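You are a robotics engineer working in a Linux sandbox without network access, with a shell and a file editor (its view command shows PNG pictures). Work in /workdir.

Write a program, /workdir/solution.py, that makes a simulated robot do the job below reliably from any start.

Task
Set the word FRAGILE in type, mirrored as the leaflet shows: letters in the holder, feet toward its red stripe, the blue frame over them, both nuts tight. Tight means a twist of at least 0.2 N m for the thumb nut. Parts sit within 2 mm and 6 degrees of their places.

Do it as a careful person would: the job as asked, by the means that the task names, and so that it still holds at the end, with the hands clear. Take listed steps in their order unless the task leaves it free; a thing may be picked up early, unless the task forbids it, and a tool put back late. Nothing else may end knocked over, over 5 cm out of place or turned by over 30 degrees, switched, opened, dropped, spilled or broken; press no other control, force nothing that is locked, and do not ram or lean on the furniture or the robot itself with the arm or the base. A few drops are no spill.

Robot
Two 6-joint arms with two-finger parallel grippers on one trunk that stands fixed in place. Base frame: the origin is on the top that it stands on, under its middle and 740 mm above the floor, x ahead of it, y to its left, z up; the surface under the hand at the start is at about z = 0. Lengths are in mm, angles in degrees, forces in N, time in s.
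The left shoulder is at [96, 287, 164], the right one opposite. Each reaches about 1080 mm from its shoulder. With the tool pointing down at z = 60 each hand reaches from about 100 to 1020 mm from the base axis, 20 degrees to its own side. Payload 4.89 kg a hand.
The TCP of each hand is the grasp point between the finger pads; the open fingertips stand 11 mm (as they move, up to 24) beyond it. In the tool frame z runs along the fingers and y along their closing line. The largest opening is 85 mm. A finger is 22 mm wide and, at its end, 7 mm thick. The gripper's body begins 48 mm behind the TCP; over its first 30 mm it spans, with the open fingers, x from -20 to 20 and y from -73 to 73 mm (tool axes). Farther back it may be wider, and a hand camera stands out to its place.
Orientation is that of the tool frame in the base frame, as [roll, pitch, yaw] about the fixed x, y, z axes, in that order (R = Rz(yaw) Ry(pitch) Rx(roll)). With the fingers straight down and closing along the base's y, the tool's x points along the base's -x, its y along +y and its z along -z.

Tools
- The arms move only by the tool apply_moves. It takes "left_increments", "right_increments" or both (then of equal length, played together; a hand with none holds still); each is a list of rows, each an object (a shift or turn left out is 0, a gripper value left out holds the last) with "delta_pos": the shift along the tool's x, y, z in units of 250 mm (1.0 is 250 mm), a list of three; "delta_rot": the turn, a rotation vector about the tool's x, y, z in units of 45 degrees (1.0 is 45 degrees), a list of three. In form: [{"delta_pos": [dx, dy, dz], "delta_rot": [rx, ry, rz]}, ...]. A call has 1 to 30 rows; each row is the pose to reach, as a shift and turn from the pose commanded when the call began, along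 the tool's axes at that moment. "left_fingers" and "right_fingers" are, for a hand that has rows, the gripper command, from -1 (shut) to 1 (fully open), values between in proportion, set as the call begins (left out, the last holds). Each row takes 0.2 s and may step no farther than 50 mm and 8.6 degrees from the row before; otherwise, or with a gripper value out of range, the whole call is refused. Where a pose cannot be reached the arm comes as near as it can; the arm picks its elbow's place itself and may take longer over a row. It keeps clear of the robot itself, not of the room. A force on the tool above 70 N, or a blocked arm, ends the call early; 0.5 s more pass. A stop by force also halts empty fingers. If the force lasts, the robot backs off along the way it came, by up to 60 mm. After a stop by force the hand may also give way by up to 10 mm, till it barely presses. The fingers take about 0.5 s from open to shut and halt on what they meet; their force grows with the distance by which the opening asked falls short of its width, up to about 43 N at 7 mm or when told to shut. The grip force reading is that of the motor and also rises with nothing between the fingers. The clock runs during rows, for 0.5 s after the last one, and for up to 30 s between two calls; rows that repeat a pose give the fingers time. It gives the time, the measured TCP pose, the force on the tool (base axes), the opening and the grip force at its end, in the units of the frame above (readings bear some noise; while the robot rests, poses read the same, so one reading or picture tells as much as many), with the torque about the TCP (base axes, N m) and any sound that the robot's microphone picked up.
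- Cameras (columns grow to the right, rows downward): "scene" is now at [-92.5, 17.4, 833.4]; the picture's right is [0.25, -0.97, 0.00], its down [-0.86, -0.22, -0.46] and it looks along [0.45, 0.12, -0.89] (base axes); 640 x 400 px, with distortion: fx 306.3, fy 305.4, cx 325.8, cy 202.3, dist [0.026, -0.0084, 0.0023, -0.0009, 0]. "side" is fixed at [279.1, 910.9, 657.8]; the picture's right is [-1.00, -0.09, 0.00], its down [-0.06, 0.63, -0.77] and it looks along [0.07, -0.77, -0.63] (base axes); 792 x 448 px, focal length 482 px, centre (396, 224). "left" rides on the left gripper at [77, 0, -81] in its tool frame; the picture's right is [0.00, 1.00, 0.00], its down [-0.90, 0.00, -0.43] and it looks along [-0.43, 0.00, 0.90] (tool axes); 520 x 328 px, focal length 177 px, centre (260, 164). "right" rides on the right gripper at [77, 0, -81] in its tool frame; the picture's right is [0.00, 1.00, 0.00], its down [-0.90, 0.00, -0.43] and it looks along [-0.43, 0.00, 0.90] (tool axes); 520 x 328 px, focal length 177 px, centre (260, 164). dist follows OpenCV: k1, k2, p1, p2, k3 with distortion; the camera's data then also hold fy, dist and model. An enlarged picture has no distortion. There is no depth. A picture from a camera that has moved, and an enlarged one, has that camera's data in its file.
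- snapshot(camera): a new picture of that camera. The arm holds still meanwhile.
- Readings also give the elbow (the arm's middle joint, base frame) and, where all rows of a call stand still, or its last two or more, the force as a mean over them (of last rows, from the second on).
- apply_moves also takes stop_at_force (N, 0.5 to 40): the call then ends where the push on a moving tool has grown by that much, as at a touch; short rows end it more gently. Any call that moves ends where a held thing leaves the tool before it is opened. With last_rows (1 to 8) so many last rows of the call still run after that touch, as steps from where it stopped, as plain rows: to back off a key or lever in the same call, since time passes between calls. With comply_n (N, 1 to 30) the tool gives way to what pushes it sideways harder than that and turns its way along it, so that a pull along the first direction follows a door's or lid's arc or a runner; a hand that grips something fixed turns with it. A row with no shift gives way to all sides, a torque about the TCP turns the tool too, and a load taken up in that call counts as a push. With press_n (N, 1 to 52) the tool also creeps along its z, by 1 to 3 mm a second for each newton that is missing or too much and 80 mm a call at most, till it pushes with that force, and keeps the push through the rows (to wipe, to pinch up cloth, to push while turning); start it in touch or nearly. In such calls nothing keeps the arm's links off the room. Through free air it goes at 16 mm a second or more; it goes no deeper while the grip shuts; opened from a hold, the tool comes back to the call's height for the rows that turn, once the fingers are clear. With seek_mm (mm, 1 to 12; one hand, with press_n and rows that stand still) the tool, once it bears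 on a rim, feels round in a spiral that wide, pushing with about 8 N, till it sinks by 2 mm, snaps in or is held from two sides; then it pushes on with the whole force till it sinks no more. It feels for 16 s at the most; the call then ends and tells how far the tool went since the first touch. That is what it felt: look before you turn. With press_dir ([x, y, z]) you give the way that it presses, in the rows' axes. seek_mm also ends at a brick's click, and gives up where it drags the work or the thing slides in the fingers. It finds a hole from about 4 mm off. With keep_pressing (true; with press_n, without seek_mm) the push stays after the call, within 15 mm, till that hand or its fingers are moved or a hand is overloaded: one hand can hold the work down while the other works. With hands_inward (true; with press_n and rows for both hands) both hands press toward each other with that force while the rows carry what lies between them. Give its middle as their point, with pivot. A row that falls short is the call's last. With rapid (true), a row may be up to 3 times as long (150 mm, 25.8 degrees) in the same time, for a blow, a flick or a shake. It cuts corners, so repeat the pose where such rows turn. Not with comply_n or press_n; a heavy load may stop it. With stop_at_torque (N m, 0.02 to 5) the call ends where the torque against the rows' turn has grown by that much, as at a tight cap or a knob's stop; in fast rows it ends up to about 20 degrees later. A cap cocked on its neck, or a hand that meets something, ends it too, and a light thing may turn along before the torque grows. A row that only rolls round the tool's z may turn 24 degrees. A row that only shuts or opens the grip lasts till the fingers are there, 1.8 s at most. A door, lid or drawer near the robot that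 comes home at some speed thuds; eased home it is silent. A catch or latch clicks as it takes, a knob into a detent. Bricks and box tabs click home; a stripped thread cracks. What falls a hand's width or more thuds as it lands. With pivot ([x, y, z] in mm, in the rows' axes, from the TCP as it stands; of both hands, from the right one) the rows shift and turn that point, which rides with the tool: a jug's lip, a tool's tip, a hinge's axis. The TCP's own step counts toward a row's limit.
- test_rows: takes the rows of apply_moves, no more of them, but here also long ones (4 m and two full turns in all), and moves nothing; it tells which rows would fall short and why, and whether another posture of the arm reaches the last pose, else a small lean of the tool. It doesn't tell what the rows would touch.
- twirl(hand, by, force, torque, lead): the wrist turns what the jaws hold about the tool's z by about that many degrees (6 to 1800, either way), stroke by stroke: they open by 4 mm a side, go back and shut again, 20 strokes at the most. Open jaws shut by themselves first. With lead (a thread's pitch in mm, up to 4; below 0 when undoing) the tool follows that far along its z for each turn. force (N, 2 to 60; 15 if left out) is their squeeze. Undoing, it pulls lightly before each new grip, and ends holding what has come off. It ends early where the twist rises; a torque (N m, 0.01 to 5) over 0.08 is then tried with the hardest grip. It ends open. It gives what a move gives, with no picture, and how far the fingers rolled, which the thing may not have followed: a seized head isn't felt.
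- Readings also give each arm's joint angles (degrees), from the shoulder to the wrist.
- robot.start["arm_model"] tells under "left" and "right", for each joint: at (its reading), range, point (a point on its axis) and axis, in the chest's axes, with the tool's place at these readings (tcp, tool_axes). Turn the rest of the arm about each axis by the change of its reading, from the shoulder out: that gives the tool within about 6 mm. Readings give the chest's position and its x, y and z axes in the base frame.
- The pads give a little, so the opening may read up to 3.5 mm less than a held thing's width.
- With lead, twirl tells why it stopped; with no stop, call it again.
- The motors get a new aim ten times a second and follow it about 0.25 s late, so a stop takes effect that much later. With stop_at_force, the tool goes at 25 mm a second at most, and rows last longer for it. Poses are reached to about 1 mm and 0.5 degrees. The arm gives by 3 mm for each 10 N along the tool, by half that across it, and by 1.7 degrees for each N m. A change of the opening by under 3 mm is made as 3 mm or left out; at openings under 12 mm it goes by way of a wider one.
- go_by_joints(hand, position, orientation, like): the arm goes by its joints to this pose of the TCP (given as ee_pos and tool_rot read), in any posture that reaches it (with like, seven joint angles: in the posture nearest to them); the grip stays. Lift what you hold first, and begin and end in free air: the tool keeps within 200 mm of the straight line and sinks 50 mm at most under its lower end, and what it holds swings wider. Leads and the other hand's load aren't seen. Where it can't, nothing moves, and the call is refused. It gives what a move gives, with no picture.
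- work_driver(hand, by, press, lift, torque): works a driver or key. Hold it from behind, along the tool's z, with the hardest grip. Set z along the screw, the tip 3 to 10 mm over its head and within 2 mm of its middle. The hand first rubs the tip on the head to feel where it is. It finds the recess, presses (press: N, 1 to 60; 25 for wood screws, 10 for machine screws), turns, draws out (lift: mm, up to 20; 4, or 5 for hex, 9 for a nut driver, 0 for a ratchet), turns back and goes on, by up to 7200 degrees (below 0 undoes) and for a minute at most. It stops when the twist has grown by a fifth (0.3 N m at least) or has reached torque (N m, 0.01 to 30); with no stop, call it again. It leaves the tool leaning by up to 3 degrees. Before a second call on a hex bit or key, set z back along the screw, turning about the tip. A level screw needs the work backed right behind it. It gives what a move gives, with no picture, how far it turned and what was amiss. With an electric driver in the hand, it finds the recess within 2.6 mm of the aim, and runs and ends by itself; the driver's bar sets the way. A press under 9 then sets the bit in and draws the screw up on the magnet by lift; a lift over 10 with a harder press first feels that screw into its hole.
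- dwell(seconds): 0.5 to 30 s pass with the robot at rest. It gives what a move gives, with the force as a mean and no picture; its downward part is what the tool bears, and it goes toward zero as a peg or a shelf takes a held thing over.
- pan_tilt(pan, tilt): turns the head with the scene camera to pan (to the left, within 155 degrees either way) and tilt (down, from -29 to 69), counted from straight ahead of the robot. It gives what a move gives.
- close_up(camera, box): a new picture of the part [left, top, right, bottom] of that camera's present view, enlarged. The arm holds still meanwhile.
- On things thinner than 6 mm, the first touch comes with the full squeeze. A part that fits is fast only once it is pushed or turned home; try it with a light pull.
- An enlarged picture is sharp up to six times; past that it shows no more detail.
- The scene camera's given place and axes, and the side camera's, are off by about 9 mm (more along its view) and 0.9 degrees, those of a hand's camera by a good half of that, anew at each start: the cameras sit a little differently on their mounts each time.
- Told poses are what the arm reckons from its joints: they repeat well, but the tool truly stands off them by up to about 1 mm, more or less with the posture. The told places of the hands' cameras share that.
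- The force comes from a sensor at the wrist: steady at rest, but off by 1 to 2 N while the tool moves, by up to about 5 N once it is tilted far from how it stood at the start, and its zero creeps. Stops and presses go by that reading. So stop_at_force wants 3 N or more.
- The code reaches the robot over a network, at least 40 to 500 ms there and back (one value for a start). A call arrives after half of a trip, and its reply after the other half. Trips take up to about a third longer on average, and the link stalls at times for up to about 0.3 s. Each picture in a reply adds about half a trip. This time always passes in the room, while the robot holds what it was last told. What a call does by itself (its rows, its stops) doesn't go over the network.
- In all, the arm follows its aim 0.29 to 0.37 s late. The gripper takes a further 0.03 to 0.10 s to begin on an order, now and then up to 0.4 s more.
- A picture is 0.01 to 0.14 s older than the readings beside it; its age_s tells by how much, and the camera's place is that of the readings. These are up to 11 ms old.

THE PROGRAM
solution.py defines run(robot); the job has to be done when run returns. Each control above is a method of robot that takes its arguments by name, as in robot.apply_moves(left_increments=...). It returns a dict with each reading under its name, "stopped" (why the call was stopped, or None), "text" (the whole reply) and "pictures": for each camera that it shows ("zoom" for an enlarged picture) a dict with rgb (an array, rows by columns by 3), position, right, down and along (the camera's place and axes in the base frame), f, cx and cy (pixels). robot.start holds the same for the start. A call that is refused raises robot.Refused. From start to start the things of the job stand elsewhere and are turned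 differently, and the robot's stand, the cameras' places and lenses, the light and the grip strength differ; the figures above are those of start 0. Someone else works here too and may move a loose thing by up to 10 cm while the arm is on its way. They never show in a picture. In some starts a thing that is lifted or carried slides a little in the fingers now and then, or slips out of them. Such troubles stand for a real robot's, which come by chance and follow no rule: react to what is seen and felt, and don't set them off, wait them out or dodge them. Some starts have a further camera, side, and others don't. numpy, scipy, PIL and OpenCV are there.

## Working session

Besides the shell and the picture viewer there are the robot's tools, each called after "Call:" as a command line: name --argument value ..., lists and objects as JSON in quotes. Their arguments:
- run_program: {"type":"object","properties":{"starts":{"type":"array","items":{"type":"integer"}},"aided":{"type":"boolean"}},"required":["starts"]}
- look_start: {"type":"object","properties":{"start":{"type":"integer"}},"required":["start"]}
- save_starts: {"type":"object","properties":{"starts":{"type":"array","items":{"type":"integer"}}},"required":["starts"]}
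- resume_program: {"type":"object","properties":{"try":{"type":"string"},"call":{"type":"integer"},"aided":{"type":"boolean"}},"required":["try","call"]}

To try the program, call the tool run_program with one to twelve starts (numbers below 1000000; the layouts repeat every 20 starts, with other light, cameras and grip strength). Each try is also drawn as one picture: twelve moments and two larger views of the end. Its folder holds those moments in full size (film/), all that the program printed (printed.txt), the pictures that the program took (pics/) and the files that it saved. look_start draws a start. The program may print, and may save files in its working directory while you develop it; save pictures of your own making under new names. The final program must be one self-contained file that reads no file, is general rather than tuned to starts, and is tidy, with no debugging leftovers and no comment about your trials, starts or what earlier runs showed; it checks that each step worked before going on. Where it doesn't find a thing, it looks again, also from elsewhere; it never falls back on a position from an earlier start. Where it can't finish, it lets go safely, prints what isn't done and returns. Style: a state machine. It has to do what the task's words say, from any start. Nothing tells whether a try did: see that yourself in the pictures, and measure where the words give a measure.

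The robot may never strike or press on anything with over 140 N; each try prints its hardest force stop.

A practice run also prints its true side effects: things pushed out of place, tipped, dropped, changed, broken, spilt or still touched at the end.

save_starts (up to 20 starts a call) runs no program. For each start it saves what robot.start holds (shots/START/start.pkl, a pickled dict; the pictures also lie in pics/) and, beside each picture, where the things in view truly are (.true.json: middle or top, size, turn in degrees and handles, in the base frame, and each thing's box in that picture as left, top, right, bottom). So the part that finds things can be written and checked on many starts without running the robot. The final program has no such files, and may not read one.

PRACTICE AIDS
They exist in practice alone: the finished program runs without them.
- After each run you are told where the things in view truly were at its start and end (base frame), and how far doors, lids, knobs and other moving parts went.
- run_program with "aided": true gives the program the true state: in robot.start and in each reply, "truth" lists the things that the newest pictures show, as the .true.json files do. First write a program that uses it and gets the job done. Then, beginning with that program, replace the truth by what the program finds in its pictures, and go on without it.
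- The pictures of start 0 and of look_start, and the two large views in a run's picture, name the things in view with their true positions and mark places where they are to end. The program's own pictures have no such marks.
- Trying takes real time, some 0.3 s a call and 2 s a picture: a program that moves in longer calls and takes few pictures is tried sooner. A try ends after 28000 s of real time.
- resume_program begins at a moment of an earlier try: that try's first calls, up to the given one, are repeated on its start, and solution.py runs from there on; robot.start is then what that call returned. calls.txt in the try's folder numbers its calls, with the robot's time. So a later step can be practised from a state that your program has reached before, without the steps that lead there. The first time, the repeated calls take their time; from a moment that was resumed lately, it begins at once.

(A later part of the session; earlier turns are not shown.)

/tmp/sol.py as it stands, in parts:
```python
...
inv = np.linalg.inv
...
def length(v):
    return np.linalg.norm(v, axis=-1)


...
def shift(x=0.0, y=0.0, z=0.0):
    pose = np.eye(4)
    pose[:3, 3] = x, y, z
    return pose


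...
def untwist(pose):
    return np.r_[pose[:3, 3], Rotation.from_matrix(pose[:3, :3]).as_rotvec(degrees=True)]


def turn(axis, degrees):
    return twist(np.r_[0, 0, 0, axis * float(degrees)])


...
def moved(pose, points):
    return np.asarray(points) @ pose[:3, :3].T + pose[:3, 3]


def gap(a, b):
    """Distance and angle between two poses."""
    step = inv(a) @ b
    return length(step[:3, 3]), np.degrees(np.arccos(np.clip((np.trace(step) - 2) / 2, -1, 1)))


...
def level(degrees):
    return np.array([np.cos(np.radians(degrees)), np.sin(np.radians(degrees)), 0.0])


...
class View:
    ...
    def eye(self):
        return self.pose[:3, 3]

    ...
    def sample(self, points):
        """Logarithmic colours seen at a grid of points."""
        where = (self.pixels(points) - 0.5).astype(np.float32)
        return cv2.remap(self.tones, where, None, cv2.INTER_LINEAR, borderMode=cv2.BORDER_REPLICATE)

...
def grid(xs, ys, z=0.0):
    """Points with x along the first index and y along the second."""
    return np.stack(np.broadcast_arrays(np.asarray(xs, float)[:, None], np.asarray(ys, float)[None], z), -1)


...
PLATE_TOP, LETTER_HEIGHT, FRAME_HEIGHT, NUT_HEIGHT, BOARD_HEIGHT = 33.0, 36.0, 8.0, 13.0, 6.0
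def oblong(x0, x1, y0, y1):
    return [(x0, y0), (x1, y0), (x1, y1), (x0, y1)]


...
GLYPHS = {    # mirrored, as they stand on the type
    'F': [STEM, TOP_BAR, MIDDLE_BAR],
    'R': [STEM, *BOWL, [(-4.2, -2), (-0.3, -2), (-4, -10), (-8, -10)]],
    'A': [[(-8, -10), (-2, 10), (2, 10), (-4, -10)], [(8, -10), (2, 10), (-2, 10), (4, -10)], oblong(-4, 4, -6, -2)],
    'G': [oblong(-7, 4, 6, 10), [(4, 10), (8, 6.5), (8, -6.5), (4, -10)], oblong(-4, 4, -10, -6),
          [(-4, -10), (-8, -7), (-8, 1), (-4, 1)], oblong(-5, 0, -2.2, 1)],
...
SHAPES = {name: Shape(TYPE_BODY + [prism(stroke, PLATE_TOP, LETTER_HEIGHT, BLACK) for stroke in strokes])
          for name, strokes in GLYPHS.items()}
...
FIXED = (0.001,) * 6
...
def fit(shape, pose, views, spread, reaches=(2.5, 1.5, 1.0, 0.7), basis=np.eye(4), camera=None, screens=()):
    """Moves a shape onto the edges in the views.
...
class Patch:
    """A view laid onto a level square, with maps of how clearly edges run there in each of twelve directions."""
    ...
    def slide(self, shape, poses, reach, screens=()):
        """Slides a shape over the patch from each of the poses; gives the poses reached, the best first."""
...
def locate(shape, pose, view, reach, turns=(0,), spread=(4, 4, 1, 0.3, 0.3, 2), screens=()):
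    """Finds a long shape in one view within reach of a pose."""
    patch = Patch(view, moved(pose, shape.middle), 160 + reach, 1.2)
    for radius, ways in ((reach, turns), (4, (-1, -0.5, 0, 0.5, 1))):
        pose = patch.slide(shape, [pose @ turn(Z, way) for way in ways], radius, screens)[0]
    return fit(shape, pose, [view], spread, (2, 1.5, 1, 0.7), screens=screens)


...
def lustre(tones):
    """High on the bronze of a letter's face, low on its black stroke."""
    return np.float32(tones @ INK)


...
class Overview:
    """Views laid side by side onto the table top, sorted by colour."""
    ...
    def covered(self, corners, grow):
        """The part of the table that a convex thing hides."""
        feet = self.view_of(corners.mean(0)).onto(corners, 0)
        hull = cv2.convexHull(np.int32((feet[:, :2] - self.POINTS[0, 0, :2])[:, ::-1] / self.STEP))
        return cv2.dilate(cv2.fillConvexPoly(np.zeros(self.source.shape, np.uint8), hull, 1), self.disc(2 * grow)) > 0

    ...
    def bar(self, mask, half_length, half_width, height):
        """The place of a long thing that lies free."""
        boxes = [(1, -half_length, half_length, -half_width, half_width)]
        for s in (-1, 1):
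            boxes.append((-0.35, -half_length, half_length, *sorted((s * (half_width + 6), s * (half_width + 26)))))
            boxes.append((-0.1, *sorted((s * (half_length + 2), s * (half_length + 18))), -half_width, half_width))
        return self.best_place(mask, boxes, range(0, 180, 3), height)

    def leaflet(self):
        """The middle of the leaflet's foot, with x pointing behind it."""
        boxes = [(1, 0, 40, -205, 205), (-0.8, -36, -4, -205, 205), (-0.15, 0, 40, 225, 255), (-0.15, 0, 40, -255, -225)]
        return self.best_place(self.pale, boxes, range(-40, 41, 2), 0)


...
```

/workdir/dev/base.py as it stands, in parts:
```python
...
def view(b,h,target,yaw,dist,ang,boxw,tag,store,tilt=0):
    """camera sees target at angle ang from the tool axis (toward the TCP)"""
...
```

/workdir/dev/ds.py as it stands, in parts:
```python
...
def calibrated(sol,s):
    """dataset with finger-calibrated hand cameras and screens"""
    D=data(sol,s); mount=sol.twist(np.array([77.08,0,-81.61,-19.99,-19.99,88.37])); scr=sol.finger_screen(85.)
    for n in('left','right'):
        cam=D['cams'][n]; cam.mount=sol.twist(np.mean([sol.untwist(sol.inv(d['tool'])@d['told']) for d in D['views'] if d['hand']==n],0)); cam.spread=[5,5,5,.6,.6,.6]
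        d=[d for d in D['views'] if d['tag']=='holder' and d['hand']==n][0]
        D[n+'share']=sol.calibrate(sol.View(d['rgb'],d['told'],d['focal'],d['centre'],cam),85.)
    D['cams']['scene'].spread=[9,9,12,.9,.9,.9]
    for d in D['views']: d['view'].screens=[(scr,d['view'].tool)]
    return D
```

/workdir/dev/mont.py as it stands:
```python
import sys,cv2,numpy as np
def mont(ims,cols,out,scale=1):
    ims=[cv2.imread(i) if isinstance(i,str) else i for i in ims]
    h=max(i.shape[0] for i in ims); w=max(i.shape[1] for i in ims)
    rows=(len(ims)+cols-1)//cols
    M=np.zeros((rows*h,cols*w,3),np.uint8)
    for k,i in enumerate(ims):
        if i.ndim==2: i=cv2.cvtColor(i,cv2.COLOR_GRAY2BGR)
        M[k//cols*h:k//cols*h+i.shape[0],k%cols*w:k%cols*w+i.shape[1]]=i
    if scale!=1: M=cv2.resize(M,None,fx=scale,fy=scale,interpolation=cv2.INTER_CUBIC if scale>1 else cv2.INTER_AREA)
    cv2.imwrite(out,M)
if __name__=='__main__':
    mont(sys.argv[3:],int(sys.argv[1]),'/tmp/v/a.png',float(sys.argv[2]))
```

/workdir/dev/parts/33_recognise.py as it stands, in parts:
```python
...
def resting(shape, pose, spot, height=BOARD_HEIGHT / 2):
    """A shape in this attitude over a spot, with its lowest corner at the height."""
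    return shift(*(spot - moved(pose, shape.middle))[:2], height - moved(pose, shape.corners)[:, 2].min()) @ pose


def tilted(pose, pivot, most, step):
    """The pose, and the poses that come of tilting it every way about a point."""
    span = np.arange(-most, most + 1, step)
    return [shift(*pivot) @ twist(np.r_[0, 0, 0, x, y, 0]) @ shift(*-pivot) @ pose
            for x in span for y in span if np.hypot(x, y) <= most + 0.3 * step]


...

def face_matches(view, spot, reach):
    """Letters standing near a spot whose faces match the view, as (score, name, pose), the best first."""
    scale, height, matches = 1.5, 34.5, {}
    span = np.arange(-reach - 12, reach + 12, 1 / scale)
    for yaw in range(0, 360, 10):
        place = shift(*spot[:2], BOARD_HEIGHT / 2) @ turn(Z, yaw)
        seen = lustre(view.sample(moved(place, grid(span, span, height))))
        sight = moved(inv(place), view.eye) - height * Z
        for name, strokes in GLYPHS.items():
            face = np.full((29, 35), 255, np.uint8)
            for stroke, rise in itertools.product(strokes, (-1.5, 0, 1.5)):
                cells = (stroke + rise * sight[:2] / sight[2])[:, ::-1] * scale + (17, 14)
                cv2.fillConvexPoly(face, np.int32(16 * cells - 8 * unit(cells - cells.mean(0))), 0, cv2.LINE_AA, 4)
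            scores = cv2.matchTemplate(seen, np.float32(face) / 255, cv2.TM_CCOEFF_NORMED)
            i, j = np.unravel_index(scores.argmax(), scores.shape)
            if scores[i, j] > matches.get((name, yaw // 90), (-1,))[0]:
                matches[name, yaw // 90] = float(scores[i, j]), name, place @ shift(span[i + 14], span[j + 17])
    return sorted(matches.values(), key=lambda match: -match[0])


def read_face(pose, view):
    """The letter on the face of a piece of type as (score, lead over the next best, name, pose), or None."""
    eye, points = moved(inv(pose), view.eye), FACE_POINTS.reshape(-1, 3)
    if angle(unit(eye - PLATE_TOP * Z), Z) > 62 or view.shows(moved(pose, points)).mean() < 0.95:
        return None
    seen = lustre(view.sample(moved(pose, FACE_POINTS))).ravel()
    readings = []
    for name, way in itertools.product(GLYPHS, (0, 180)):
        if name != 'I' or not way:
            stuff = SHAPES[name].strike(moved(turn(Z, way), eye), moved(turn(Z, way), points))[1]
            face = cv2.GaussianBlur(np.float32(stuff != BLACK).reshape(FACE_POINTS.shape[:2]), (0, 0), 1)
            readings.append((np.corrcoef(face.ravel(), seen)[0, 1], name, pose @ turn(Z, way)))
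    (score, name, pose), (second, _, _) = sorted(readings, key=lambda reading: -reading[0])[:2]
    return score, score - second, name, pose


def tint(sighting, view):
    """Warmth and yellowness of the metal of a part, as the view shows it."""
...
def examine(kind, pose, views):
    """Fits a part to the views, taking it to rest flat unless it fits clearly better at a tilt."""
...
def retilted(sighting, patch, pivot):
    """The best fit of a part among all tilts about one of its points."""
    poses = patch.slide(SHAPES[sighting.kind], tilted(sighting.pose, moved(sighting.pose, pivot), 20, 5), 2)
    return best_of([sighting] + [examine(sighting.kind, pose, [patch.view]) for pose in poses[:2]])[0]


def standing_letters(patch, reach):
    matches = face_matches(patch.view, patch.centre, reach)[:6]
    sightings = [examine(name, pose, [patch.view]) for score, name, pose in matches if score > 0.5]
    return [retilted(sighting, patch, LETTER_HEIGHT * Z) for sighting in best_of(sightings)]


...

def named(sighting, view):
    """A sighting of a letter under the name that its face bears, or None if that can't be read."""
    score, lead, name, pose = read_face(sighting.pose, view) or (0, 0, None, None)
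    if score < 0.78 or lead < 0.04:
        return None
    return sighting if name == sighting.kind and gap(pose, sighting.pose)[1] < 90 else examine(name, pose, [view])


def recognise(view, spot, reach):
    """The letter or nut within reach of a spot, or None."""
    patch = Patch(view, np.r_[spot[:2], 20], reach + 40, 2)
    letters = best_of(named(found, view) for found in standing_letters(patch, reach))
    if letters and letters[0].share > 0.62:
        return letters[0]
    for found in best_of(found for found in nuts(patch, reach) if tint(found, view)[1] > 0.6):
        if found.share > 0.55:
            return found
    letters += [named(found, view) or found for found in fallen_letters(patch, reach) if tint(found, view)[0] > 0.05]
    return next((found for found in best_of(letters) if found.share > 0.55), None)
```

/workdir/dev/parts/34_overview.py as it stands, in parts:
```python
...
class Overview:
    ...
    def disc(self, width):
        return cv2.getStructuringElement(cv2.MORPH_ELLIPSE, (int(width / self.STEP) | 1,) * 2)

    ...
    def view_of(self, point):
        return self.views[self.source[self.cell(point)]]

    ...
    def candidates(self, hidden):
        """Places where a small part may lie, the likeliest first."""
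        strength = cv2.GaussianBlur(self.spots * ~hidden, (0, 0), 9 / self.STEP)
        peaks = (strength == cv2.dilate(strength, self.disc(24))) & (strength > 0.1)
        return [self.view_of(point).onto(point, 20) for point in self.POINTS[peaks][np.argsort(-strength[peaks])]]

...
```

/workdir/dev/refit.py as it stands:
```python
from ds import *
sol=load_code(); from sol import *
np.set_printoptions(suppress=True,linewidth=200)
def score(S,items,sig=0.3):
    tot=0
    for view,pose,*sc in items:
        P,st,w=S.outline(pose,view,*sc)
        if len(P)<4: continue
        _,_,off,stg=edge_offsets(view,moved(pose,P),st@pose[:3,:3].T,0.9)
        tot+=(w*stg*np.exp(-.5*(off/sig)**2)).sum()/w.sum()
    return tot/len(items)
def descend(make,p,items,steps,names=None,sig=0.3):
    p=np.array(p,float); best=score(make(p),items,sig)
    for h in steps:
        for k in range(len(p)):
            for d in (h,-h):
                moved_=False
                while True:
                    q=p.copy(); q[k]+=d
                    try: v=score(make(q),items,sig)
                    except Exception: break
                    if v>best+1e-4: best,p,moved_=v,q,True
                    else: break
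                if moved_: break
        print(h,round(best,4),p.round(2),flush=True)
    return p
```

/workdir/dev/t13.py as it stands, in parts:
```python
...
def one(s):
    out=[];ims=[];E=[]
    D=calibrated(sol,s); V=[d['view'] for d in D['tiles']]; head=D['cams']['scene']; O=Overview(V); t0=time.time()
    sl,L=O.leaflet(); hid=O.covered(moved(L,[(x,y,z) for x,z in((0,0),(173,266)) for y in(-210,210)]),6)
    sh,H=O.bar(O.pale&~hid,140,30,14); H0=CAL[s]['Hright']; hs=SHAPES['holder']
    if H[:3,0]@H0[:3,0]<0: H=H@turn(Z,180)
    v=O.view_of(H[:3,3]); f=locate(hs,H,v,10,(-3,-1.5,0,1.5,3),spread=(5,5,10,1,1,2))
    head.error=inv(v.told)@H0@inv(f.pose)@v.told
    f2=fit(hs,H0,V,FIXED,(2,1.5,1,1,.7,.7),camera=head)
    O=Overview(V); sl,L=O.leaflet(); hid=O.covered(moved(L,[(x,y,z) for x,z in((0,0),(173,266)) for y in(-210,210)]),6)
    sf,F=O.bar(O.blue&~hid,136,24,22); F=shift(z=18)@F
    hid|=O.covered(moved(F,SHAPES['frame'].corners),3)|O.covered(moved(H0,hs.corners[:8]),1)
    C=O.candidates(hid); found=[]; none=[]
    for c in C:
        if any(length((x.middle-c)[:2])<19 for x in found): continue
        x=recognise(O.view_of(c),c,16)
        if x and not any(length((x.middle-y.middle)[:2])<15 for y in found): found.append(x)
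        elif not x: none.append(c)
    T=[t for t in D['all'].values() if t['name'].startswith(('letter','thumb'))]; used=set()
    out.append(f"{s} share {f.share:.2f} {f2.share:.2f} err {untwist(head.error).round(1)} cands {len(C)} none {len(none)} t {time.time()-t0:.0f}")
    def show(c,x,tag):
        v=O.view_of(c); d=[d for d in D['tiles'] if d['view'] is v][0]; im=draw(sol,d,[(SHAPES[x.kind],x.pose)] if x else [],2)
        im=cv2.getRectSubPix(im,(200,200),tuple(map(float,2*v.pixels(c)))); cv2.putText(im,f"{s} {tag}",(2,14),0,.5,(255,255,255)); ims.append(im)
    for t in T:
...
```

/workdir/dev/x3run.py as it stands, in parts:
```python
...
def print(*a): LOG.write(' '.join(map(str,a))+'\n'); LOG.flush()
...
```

View /tmp/v/a.png

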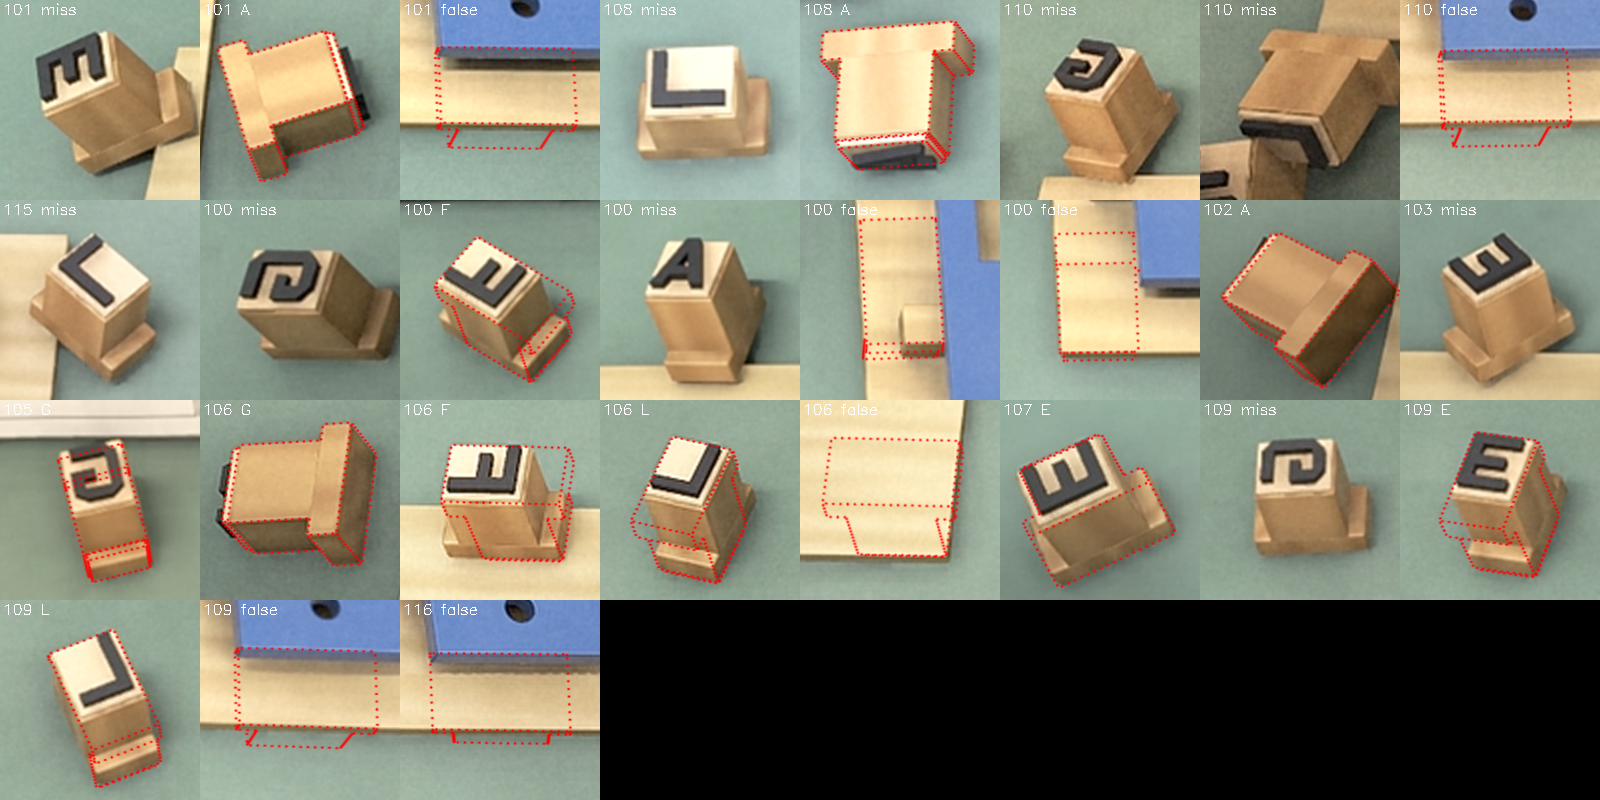

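```bash
cd /workdir/dev; python3 - <<'E'
p='parts/34_overview.py'; s=open(p).read()
s=s.replace("strength = cv2.GaussianBlur(self.spots * ~hidden, (0, 0), 9 / self.STEP)","blots = cv2.morphologyEx(self.spots * ~hidden, cv2.MORPH_OPEN, self.disc(10))\n        strength = cv2.GaussianBlur(blots, (0, 0), 9 / self.STEP)")
s=s.replace("(strength > 0.1)","(strength > 0.12)")
open(p,'w').write(s)
p='parts/33_recognise.py'; s=open(p).read()
a=s.index("def standing_letters("); 
s=s[:a]+'''def named(sighting, view):
    """A sighting of a letter under the name that its face bears, or None if that can't be read."""
    score, lead, name, pose = read_face(sighting.pose, view) or (0, 0, None, None)
    if score < 0.75 or lead < 0.04:
        return None
    return sighting if name == sighting.kind and gap(pose, sighting.pose)[1] < 90 else examine(name, pose, [view])


def recognise(view, spot, reach, taken=()):
    """The letter or nut within reach of a spot and apart from the places taken, or None."""
    patch = Patch(view, np.r_[spot[:2], 20], reach + 40, 2)
    body, nut = SHAPES['letter'], SHAPES['nut']

    def tried(guesses):
        sightings = [examine(kind, pose, [view]) for kind, pose in guesses]
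        return [found for found in sightings if all(length((found.middle - place)[:2]) > 17 for place in taken)]

    def lying(kind, attitudes, count):
        poses = [resting(SHAPES[kind], attitude, spot) for attitude in attitudes]
        return tried((kind, pose) for pose in patch.slide(SHAPES[kind], poses, reach)[:count])

    standing = tried((name, pose) for score, name, pose in face_matches(view, spot, reach)[:8] if score > 0.5)
    letters = best_of(named(retilted(found, patch, LETTER_HEIGHT * Z), view) for found in best_of(standing))
    if letters and letters[0].share > 0.62:
        return letters[0]
    attitudes = [turn(Z, 15), turn(X, 180), *tilted(np.eye(4), np.zeros(3), 45, 15)]
    nuts = lying('nut', attitudes + [turn(level(way), 90) for way in range(0, 360, 15)], 5)
    for found in best_of(found for found in nuts if tint(found, view)[1] > 0.6 and found.share > 0.6):
        return found
    fallen = [found for attitude in (turn(Y, 90), turn(Y, 74), turn(Y, 106), turn(X, 101), turn(X, 180))
              for found in lying('letter', [turn(Z, yaw) @ attitude for yaw in range(0, 360, 10)], 3)]
    fallen = [retilted(found, patch, body.middle) for found in best_of(fallen, 2) if found.share > 0.45]
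    letters += [named(found, view) or found for found in fallen if tint(found, view)[0] > 0.05]
    return next((found for found in best_of(letters) if found.share > 0.6 and found.evidence > 45), None)
'''
s=s.replace("body, nut = SHAPES['letter'], SHAPES['nut']\n","").replace("    patch = Patch(view, np.r_[spot[:2], 20], reach + 40, 2)\n    \n","    patch = Patch(view, np.r_[spot[:2], 20], reach + 40, 2)\n\n").replace("retilted(found, patch, body.middle)","retilted(found, patch, SHAPES['letter'].middle)")
open(p,'w').write(s)
s=open('t13.py').read()
s=s.replace("spread=(5,5,10,1,1,2)","spread=(5,5,10,.01,.01,2)").replace("x=recognise(O.view_of(c),c,16)","x=recognise(O.view_of(c),c,26,[y.middle for y in found])").replace("<19 for x in found): continue","<16 for x in found): continue")
open('t13.py','w').write(s)
s=open('ds.py').read().replace("[9,9,12,.9,.9,.9]","[20,20,20,.08,.08,.9]"); open('ds.py','w').write(s)
E
export OMP_NUM_THREADS=1 OPENBLAS_NUM_THREADS=1; rm /tmp/v/a.png; time python3 t13.py
```

```text
101 share 0.79 0.80 err [-16.6   2.5   9.4  -0.2   0.   -0.2] cands 16 none 6 t 11 maxerr [5.4 2.2 6.2]
   MISSED E 13 nearest cand 10
   A 90 -> letter 90 0.88 118
108 share 0.78 0.76 err [ 7.1  3.5 -8.8 -0.   0.2  0.4] cands 16 none 7 t 13 maxerr [3.  5.5 6.4]
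   MISSED E 0 nearest cand 15
   MISSED L 0 nearest cand 12
   A 90 -> letter 90 0.80 110
110 share 0.77 0.77 err [11.2  3.5  9.5  0.4  0.2  0.9] cands 16 none 8 t 12 maxerr [5.2 4.9 6.4]
   MISSED G 10 nearest cand 12
   MISSED L 70 nearest cand 28
   MISSED A 0 nearest cand 11
115 share 0.74 0.76 err [  2.9  -8.8 -16.5   0.2  -0.1  -0.4] cands 15 none 5 t 11 maxerr [5.1 3.9 6.5]
   MISSED L 12 nearest cand 12
100 share 0.61 0.63 err [ -8.    1.3 -11.6   0.2   0.    0.4] cands 14 none 7 t 12 maxerr [3.1 3.  6.5]
   MISSED G 0 nearest cand 20
   MISSED E 0 nearest cand 14
   MISSED F 0 nearest cand 15
   MISSED A 13 nearest cand 15
102 share 0.78 0.78 err [-15.9  -5.4  -6.8  -0.   -0.2   0.3] cands 15 none 4 t 11 maxerr [2.9 2.9 6. ]
   A 90 -> letter 92 0.82 90
103 share 0.80 0.79 err [ 5.5  2.1  8.   0.2  0.  -0.7] cands 15 none 5 t 11 maxerr [4.1 2.1 6. ]
   MISSED E 15 nearest cand 10
104 share 0.84 0.82 err [16.4  3.4 -8.1  0.   0.2  0.6] cands 16 none 5 t 11 maxerr [4.2 4.3 6.5]
105 share 0.77 0.74 err [  4.5  -9.8 -12.6   0.1   0.1   0.4] cands 14 none 3 t 9 maxerr [6.9 2.9 6.5]
   G 0 -> letter 105 0.65 53
106 share 0.80 0.81 err [ 2.3 -9.2  4.2 -0.1  0.1 -1.1] cands 16 none 7 t 13 maxerr [3.5 3.9 6. ]
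   G 90 -> letter 90 0.88 120
   MISSED F 0 nearest cand 8
   MISSED L 0 nearest cand 11
107 share 0.82 0.80 err [-6.  -0.2 13.  -0.1 -0.2  0.2] cands 15 none 4 t 11 maxerr [2.9 2.5 6. ]
   E 0 -> letter 110 0.67 52
109 share 0.86 0.85 err [-11.6   6.2   9.1  -0.   -0.1   0.1] cands 14 none 5 t 11 maxerr [8.3 3.4 7. ]
   MISSED G 0 nearest cand 16
   MISSED E 0 nearest cand 14
   L 0 -> letter 176 0.69 45
111 share 0.76 0.77 err [ 1.   1.4 15.1 -0.2 -0.   0. ] cands 15 none 5 t 10 maxerr [3.6 2.6 6.4]
   MISSED L 0 nearest cand 13
116 share 0.80 0.79 err [ 6.   9.2  0.9  0.4 -0.1 -0.4] cands 15 none 5 t 10 maxerr [4.1 1.6 6.1]
   MISSED E 0 nearest cand 15
real	1m33.239s
user	2m42.102s
sys	0m1.193s
```

View /tmp/v/a.png

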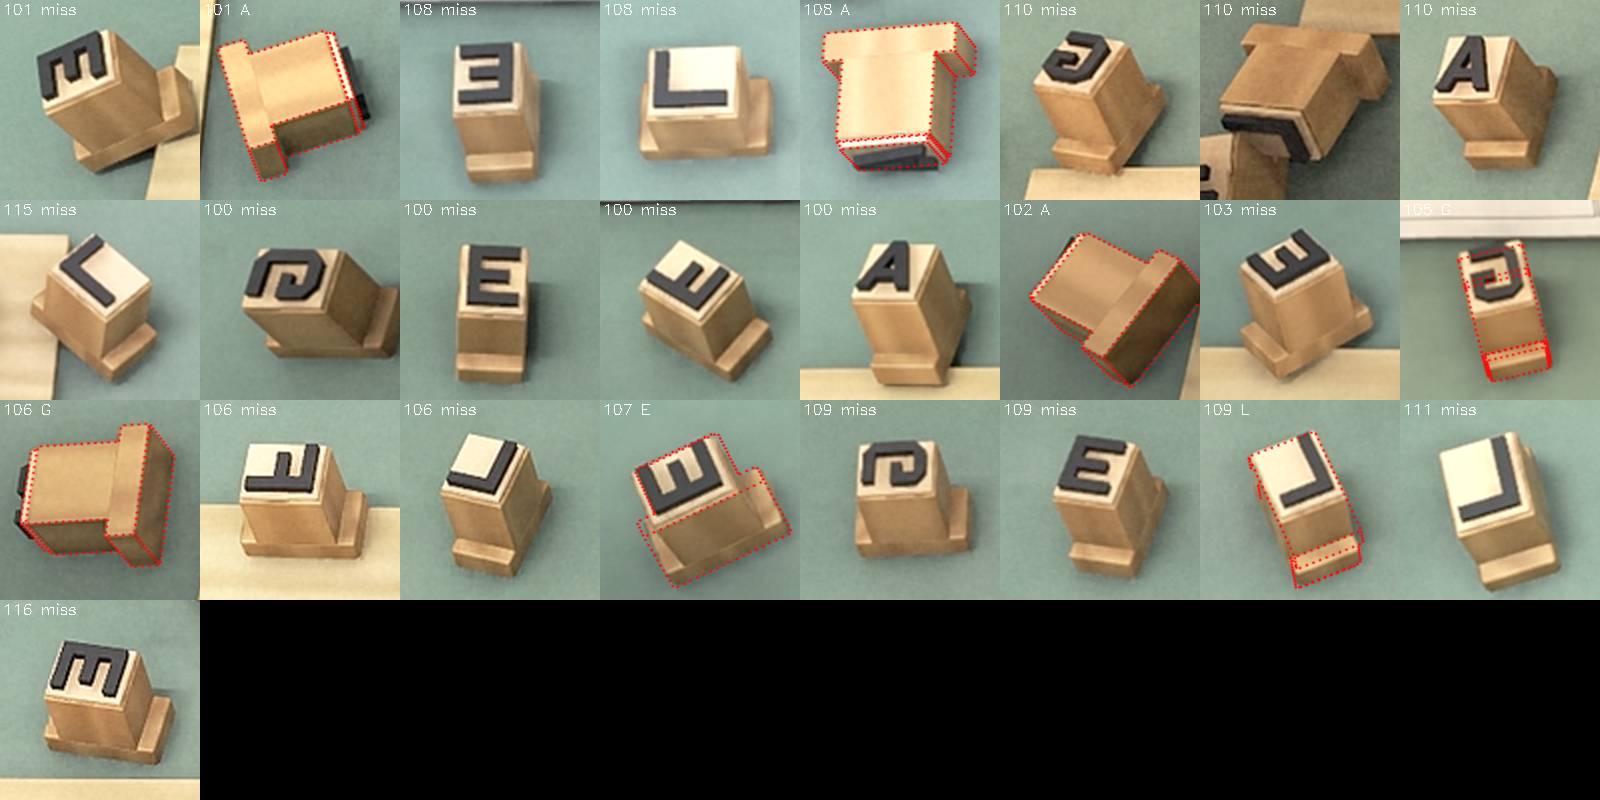

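```bash
cd /workdir/dev; cat > t5.py <<'E'
from refit import *
CAL=pickle.load(open('data/cal.pkl','rb'))
ims=[]
for s,nm in((108,'e'),(108,'l'),(109,'g'),(111,'l')):
    D=calibrated(sol,s); V=[d['view'] for d in D['tiles']]; head=D['cams']['scene']; O=Overview(V)
    sl,L=O.leaflet(); hid=O.covered(moved(L,[(x,y,z) for x,z in((0,0),(173,266)) for y in(-210,210)]),6)
    sh,H=O.bar(O.pale&~hid,140,30,14); H0=CAL[s]['Hright']; hs=SHAPES['holder']
    if H[:3,0]@H0[:3,0]<0: H=H@turn(Z,180)
    v=O.view_of(H[:3,3]); f=locate(hs,H,v,10,(-3,-1.5,0,1.5,3),spread=(5,5,10,.01,.01,2)); head.error=inv(v.told)@H0@inv(f.pose)@v.told
    f2=fit(hs,H0,V,FIXED,(2,1.5,1,1,.7,.7),camera=head); O=Overview(V)
    t=[t for t in D['all'].values() if t['name']==f'letter {nm} type'][0]; c=np.array(t['centre']); v=O.view_of(c)
    print(s,nm,c,t['yaw'])
    for a,n,P in face_matches(v,c,26)[:5]:
        x=examine(n,P,[v]); print('  ',round(a,2),n,untwist(P).round(),round(x.share,2),round(x.evidence),read_face(x.pose,v)[:3])
    sp=np.arange(-40,40,.25); im=lustre(v.sample(grid(sp,sp,37)+c*[1,1,0])); ims.append(cv2.normalize(im,None,0,255,cv2.NORM_MINMAX,cv2.CV_8U))
mont(ims,4,'/tmp/v/a.png')
E
rm /tmp/v/a.png; python3 t5.py
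```

```text
108 e [430. 188.  18.] -86.0
   0.77 L [409. 192.   3.   0.   0. 110.] 0.25 -27 (np.float64(0.7609788319881583), np.float64(0.6043826929107271), 'L')
   0.76 L [429. 211.   3.   0.   0.   0.] 0.19 -53 (np.float64(0.710164917056446), np.float64(0.3651179836224474), 'L')
   0.74 P [ 413.  167.    3.   -0.   -0. -140.] 0.18 -62 (np.float64(0.6705487144334297), np.float64(0.07477157257760048), 'P')
   0.74 P [405. 198.   3.   0.   0.  50.] 0.17 -63 (np.float64(0.6694998629971424), np.float64(0.07880356438497771), 'P')
   0.73 F [ 417.  169.    3.   -0.   -0. -120.] 0.17 -61 (np.float64(0.6463732117436957), np.float64(0.09066713486239564), 'F')
108 l [229. 134.  18.] -178.0
   0.82 L [210. 114.   3.  -0.  -0. -90.] 0.13 -77 (np.float64(0.7132763663451908), np.float64(0.5871941571070184), 'L')
   0.81 L [207. 141.   3.   0.   0. 180.] 0.15 -68 (np.float64(0.8109352638221929), np.float64(0.48236279261099685), 'L')
   0.81 L [235. 125.   3.   0.   0.  10.] 0.19 -43 (np.float64(0.8002188528633669), np.float64(0.3250683007140155), 'L')
   0.79 L [208. 142.   3.   0.   0. 170.] 0.15 -68 (np.float64(0.7962673632580289), np.float64(0.47201357996626975), 'L')
   0.74 I [222. 133.   3.   0.   0. 180.] 0.42 24 (np.float64(0.821481916103469), np.float64(0.026126844704268626), 'I')
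109 g [539. 242.  18.] 4.0
   0.84 F [532. 217.   3.  -0.  -0. -90.] 0.16 -63 (np.float64(0.6827666318182363), np.float64(0.07351791789234774), 'F')
   0.8 L [526. 218.   3.   0.   0. -20.] 0.16 -58 (np.float64(0.7149409751607962), np.float64(0.45695970494546223), 'L')
   0.8 F [ 532.  217.    3.   -0.   -0. -100.] 0.15 -65 (np.float64(0.7085213468682836), np.float64(0.02334494012215449), 'F')
   0.8 L [510. 247.   3.   0.   0. 150.] 0.11 -71 (np.float64(0.6708082559574822), np.float64(0.5225581787548528), 'L')
   0.79 P [ 532.  216.    3.   -0.   -0. -100.] 0.14 -67 (np.float64(0.7216433848053027), np.float64(0.039293910641904684), 'P')
111 l [224. 206.  18.] -72.0
   0.82 L [226. 214.   3.   0.   0. 110.] 0.3 -17 (np.float64(0.8429526572676012), np.float64(0.5096702865529699), 'L')
   0.8 L [222. 206.   3.   0.   0. -70.] 0.76 143 (np.float64(0.9671392763453855), np.float64(0.38871651990282663), 'L')
   0.76 L [ 197.  200.    3.   -0.   -0. -170.] 0.14 -75 (np.float64(0.59195774059074), np.float64(0.4065102280794629), 'L')
   0.71 L [229. 214.   3.   0.   0.  80.] 0.17 -58 (np.float64(0.7800670358181392), np.float64(0.3893379327499131), 'L')
   0.7 F [200. 210.   3.   0.   0.  80.] 0.15 -80 (np.float64(0.6855528475343311), np.float64(0.0752092089132097), 'F')
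```

View /tmp/v/a.png

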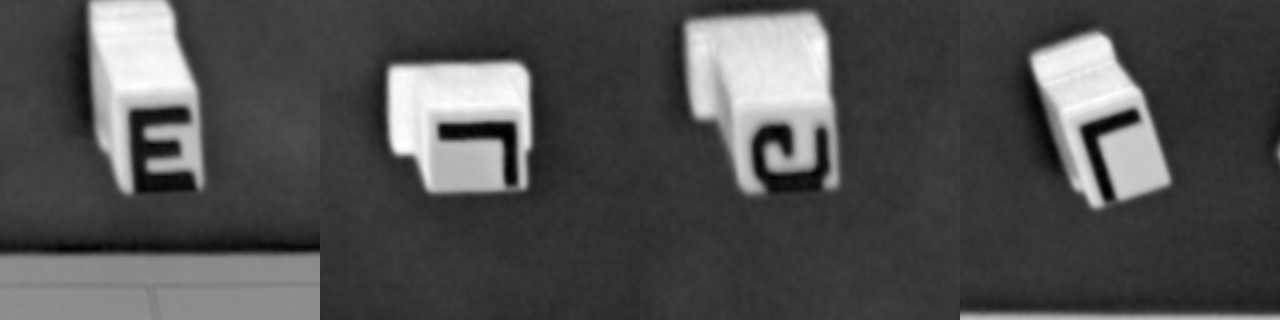

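```bash
cd /workdir/dev; python3 - <<'E'
p='parts/33_recognise.py'; s=open(p).read()
a=s.index("def face_matches("); b=s.index("def read_face(")
s=s[:a]+'''def face_matches(view, spot, reach):
    """Letters standing near a spot whose faces match the view, as (score, name, pose), the best first."""
    scale, half, height, matches = 1.25, 24, 34.5, {}
    span = np.arange(-reach - half / scale, reach + half / scale, 1 / scale)
    for yaw in range(0, 360, 10):
        place = shift(*spot[:2], BOARD_HEIGHT / 2) @ turn(Z, yaw)
        seen = lustre(view.sample(moved(place, grid(span, span, height))))
        sight = moved(inv(place), view.eye) - height * Z

        def drawn(outlines, bottom, top):
            canvas = np.zeros((8 * half + 4,) * 2, np.float32)
            for outline in outlines:
                spots = np.vstack([outline + (height - z) * sight[:2] / sight[2] for z in (bottom, top)])
                cv2.fillConvexPoly(canvas, cv2.convexHull(np.int32(4 * (spots[:, ::-1] * scale + half) + 2)), 1)
            return cv2.resize(canvas, (2 * half + 1,) * 2, interpolation=cv2.INTER_AREA)

        body = np.maximum(drawn([oblong(-9, 9, -11, 11)], 20, PLATE_TOP), drawn([oblong(-8, 8, -10, 10)], 34, 36))
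        mean, square = (cv2.matchTemplate(power, body, cv2.TM_CCORR) / body.sum() for power in (seen, seen * seen))
        deviation = np.sqrt(np.maximum(square - mean * mean, 0.005))
        for name, strokes in GLYPHS.items():
            face = drawn(strokes, PLATE_TOP, LETTER_HEIGHT)
            darker = mean - cv2.matchTemplate(seen, face, cv2.TM_CCORR) / face.sum()
            scores = darker / deviation / np.sqrt(body.sum() / face.sum() - 1)
            i, j = np.unravel_index(scores.argmax(), scores.shape)
            if scores[i, j] > matches.get((name, yaw // 90), (-1,))[0]:
                matches[name, yaw // 90] = float(scores[i, j]), name, place @ shift(span[i + half], span[j + half])
    return sorted(matches.values(), key=lambda match: -match[0])


'''+s[b:]
open(p,'w').write(s)
E
export OMP_NUM_THREADS=1 OPENBLAS_NUM_THREADS=1; python3 t5.py | cut -c1-70; rm /tmp/v/a.png; time python3 t13.py
```

```text
108 e [430. 188.  18.] -86.0
   0.87 E [427. 188.   3.  -0.  -0. -90.] 0.77 162 (np.float64(0.92181
   0.79 E [ 426.  188.    3.   -0.   -0. -100.] 0.77 160 (np.float64(0
   0.75 P [418. 187.   3.   0.   0. -80.] 0.39 15 (np.float64(0.745426
   0.75 F [427. 188.   3.  -0.  -0. -90.] 0.75 141 (np.float64(0.92156
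   0.73 G [426. 188.   3.  -0.  -0. -90.] 0.68 121 (np.float64(0.91642
108 l [229. 134.  18.] -178.0
   0.84 L [228. 134.   3.   0.   0. 180.] 0.79 160 (np.float64(0.93245
   0.78 I [221. 133.   3.   0.   0.   0.] 0.42 23 (np.float64(0.821672
   0.78 I [221. 133.   3.   0.   0. 180.] 0.42 25 (np.float64(0.821806
   0.77 T [221. 133.   3.   0.   0.   0.] 0.43 27 (np.float64(0.822176
   0.76 L [228. 133.   3.   0.   0. 170.] 0.79 161 (np.float64(0.93222
109 g [539. 242.  18.] 4.0
   0.84 G [538. 239.   3.   0.   0.   0.] 0.7 129 (np.float64(0.910663
   0.81 G [538. 239.   3.   0.   0. -10.] 0.69 127 (np.float64(0.91077
   0.74 E [538. 239.   3.   0.   0.   0.] 0.67 110 (np.float64(0.88000
   0.74 E [537. 239.   3.   0.   0. -10.] 0.62 101 (np.float64(0.91065
   0.71 L [525. 248.   3.   0.   0. 110.] 0.16 -52 (np.float64(0.67574
111 l [224. 206.  18.] -72.0
   0.87 L [223. 206.   3.   0.   0. -70.] 0.76 145 (np.float64(0.96713
   0.68 P [235. 212.   3.   0.   0. -60.] 0.25 -26 (np.float64(0.73886
   0.63 F [235. 212.   3.   0.   0. -60.] 0.26 -25 (np.float64(0.73672
   0.63 L [230. 210.   3.   0.   0.  20.] 0.27 -25 (np.float64(0.74233
   0.62 E [223. 206.   3.   0.   0. -70.] 0.7 140 (np.float64(0.967182
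101 share 0.79 0.80 err [-16.6   2.5   9.4  -0.2   0.   -0.2] cands 16 none 5 t 10 maxerr [5.4 2.6 6.2]
   A 90 -> letter 90 0.88 118
108 share 0.78 0.76 err [ 7.1  3.5 -8.8 -0.   0.2  0.4] cands 16 none 5 t 10 maxerr [2.9 5.5 6.4]
   A 90 -> letter 90 0.80 110
110 share 0.77 0.77 err [11.2  3.5  9.5  0.4  0.2  0.9] cands 16 none 6 t 10 maxerr [5.2 4.9 6.4]
   MISSED L 70 nearest cand 28
115 share 0.74 0.76 err [  2.9  -8.8 -16.5   0.2  -0.1  -0.4] cands 15 none 4 t 9 maxerr [5.1 3.9 6.5]
100 share 0.61 0.63 err [ -8.    1.3 -11.6   0.2   0.    0.4] cands 14 none 4 t 8 maxerr [3.1 3.4 6.5]
   MISSED A 13 nearest cand 15
102 share 0.78 0.78 err [-15.9  -5.4  -6.8  -0.   -0.2   0.3] cands 15 none 4 t 9 maxerr [2.9 2.9 6. ]
   A 90 -> letter 92 0.82 90
103 share 0.80 0.79 err [ 5.5  2.1  8.   0.2  0.  -0.7] cands 15 none 4 t 8 maxerr [4.1 2.1 6. ]
104 share 0.84 0.82 err [16.4  3.4 -8.1  0.   0.2  0.6] cands 16 none 5 t 10 maxerr [4.2 4.3 6.5]
105 share 0.77 0.74 err [  4.5  -9.8 -12.6   0.1   0.1   0.4] cands 14 none 3 t 8 maxerr [4.  2.8 6.5]
106 share 0.80 0.81 err [ 2.3 -9.2  4.2 -0.1  0.1 -1.1] cands 16 none 5 t 11 maxerr [3.5 3.9 6. ]
   G 90 -> letter 90 0.88 120
107 share 0.82 0.80 err [-6.  -0.2 13.  -0.1 -0.2  0.2] cands 15 none 4 t 9 maxerr [2.9 2.5 6. ]
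109 share 0.86 0.85 err [-11.6   6.2   9.1  -0.   -0.1   0.1] cands 14 none 3 t 9 maxerr [5.  2.4 7. ]
111 share 0.76 0.77 err [ 1.   1.4 15.1 -0.2 -0.   0. ] cands 15 none 4 t 10 maxerr [3.6 2.6 6.4]
116 share 0.80 0.79 err [ 6.   9.2  0.9  0.4 -0.1 -0.4] cands 15 none 4 t 10 maxerr [4.1 1.6 6.1]
real	1m20.684s
user	2m17.916s
sys	0m1.218s
```

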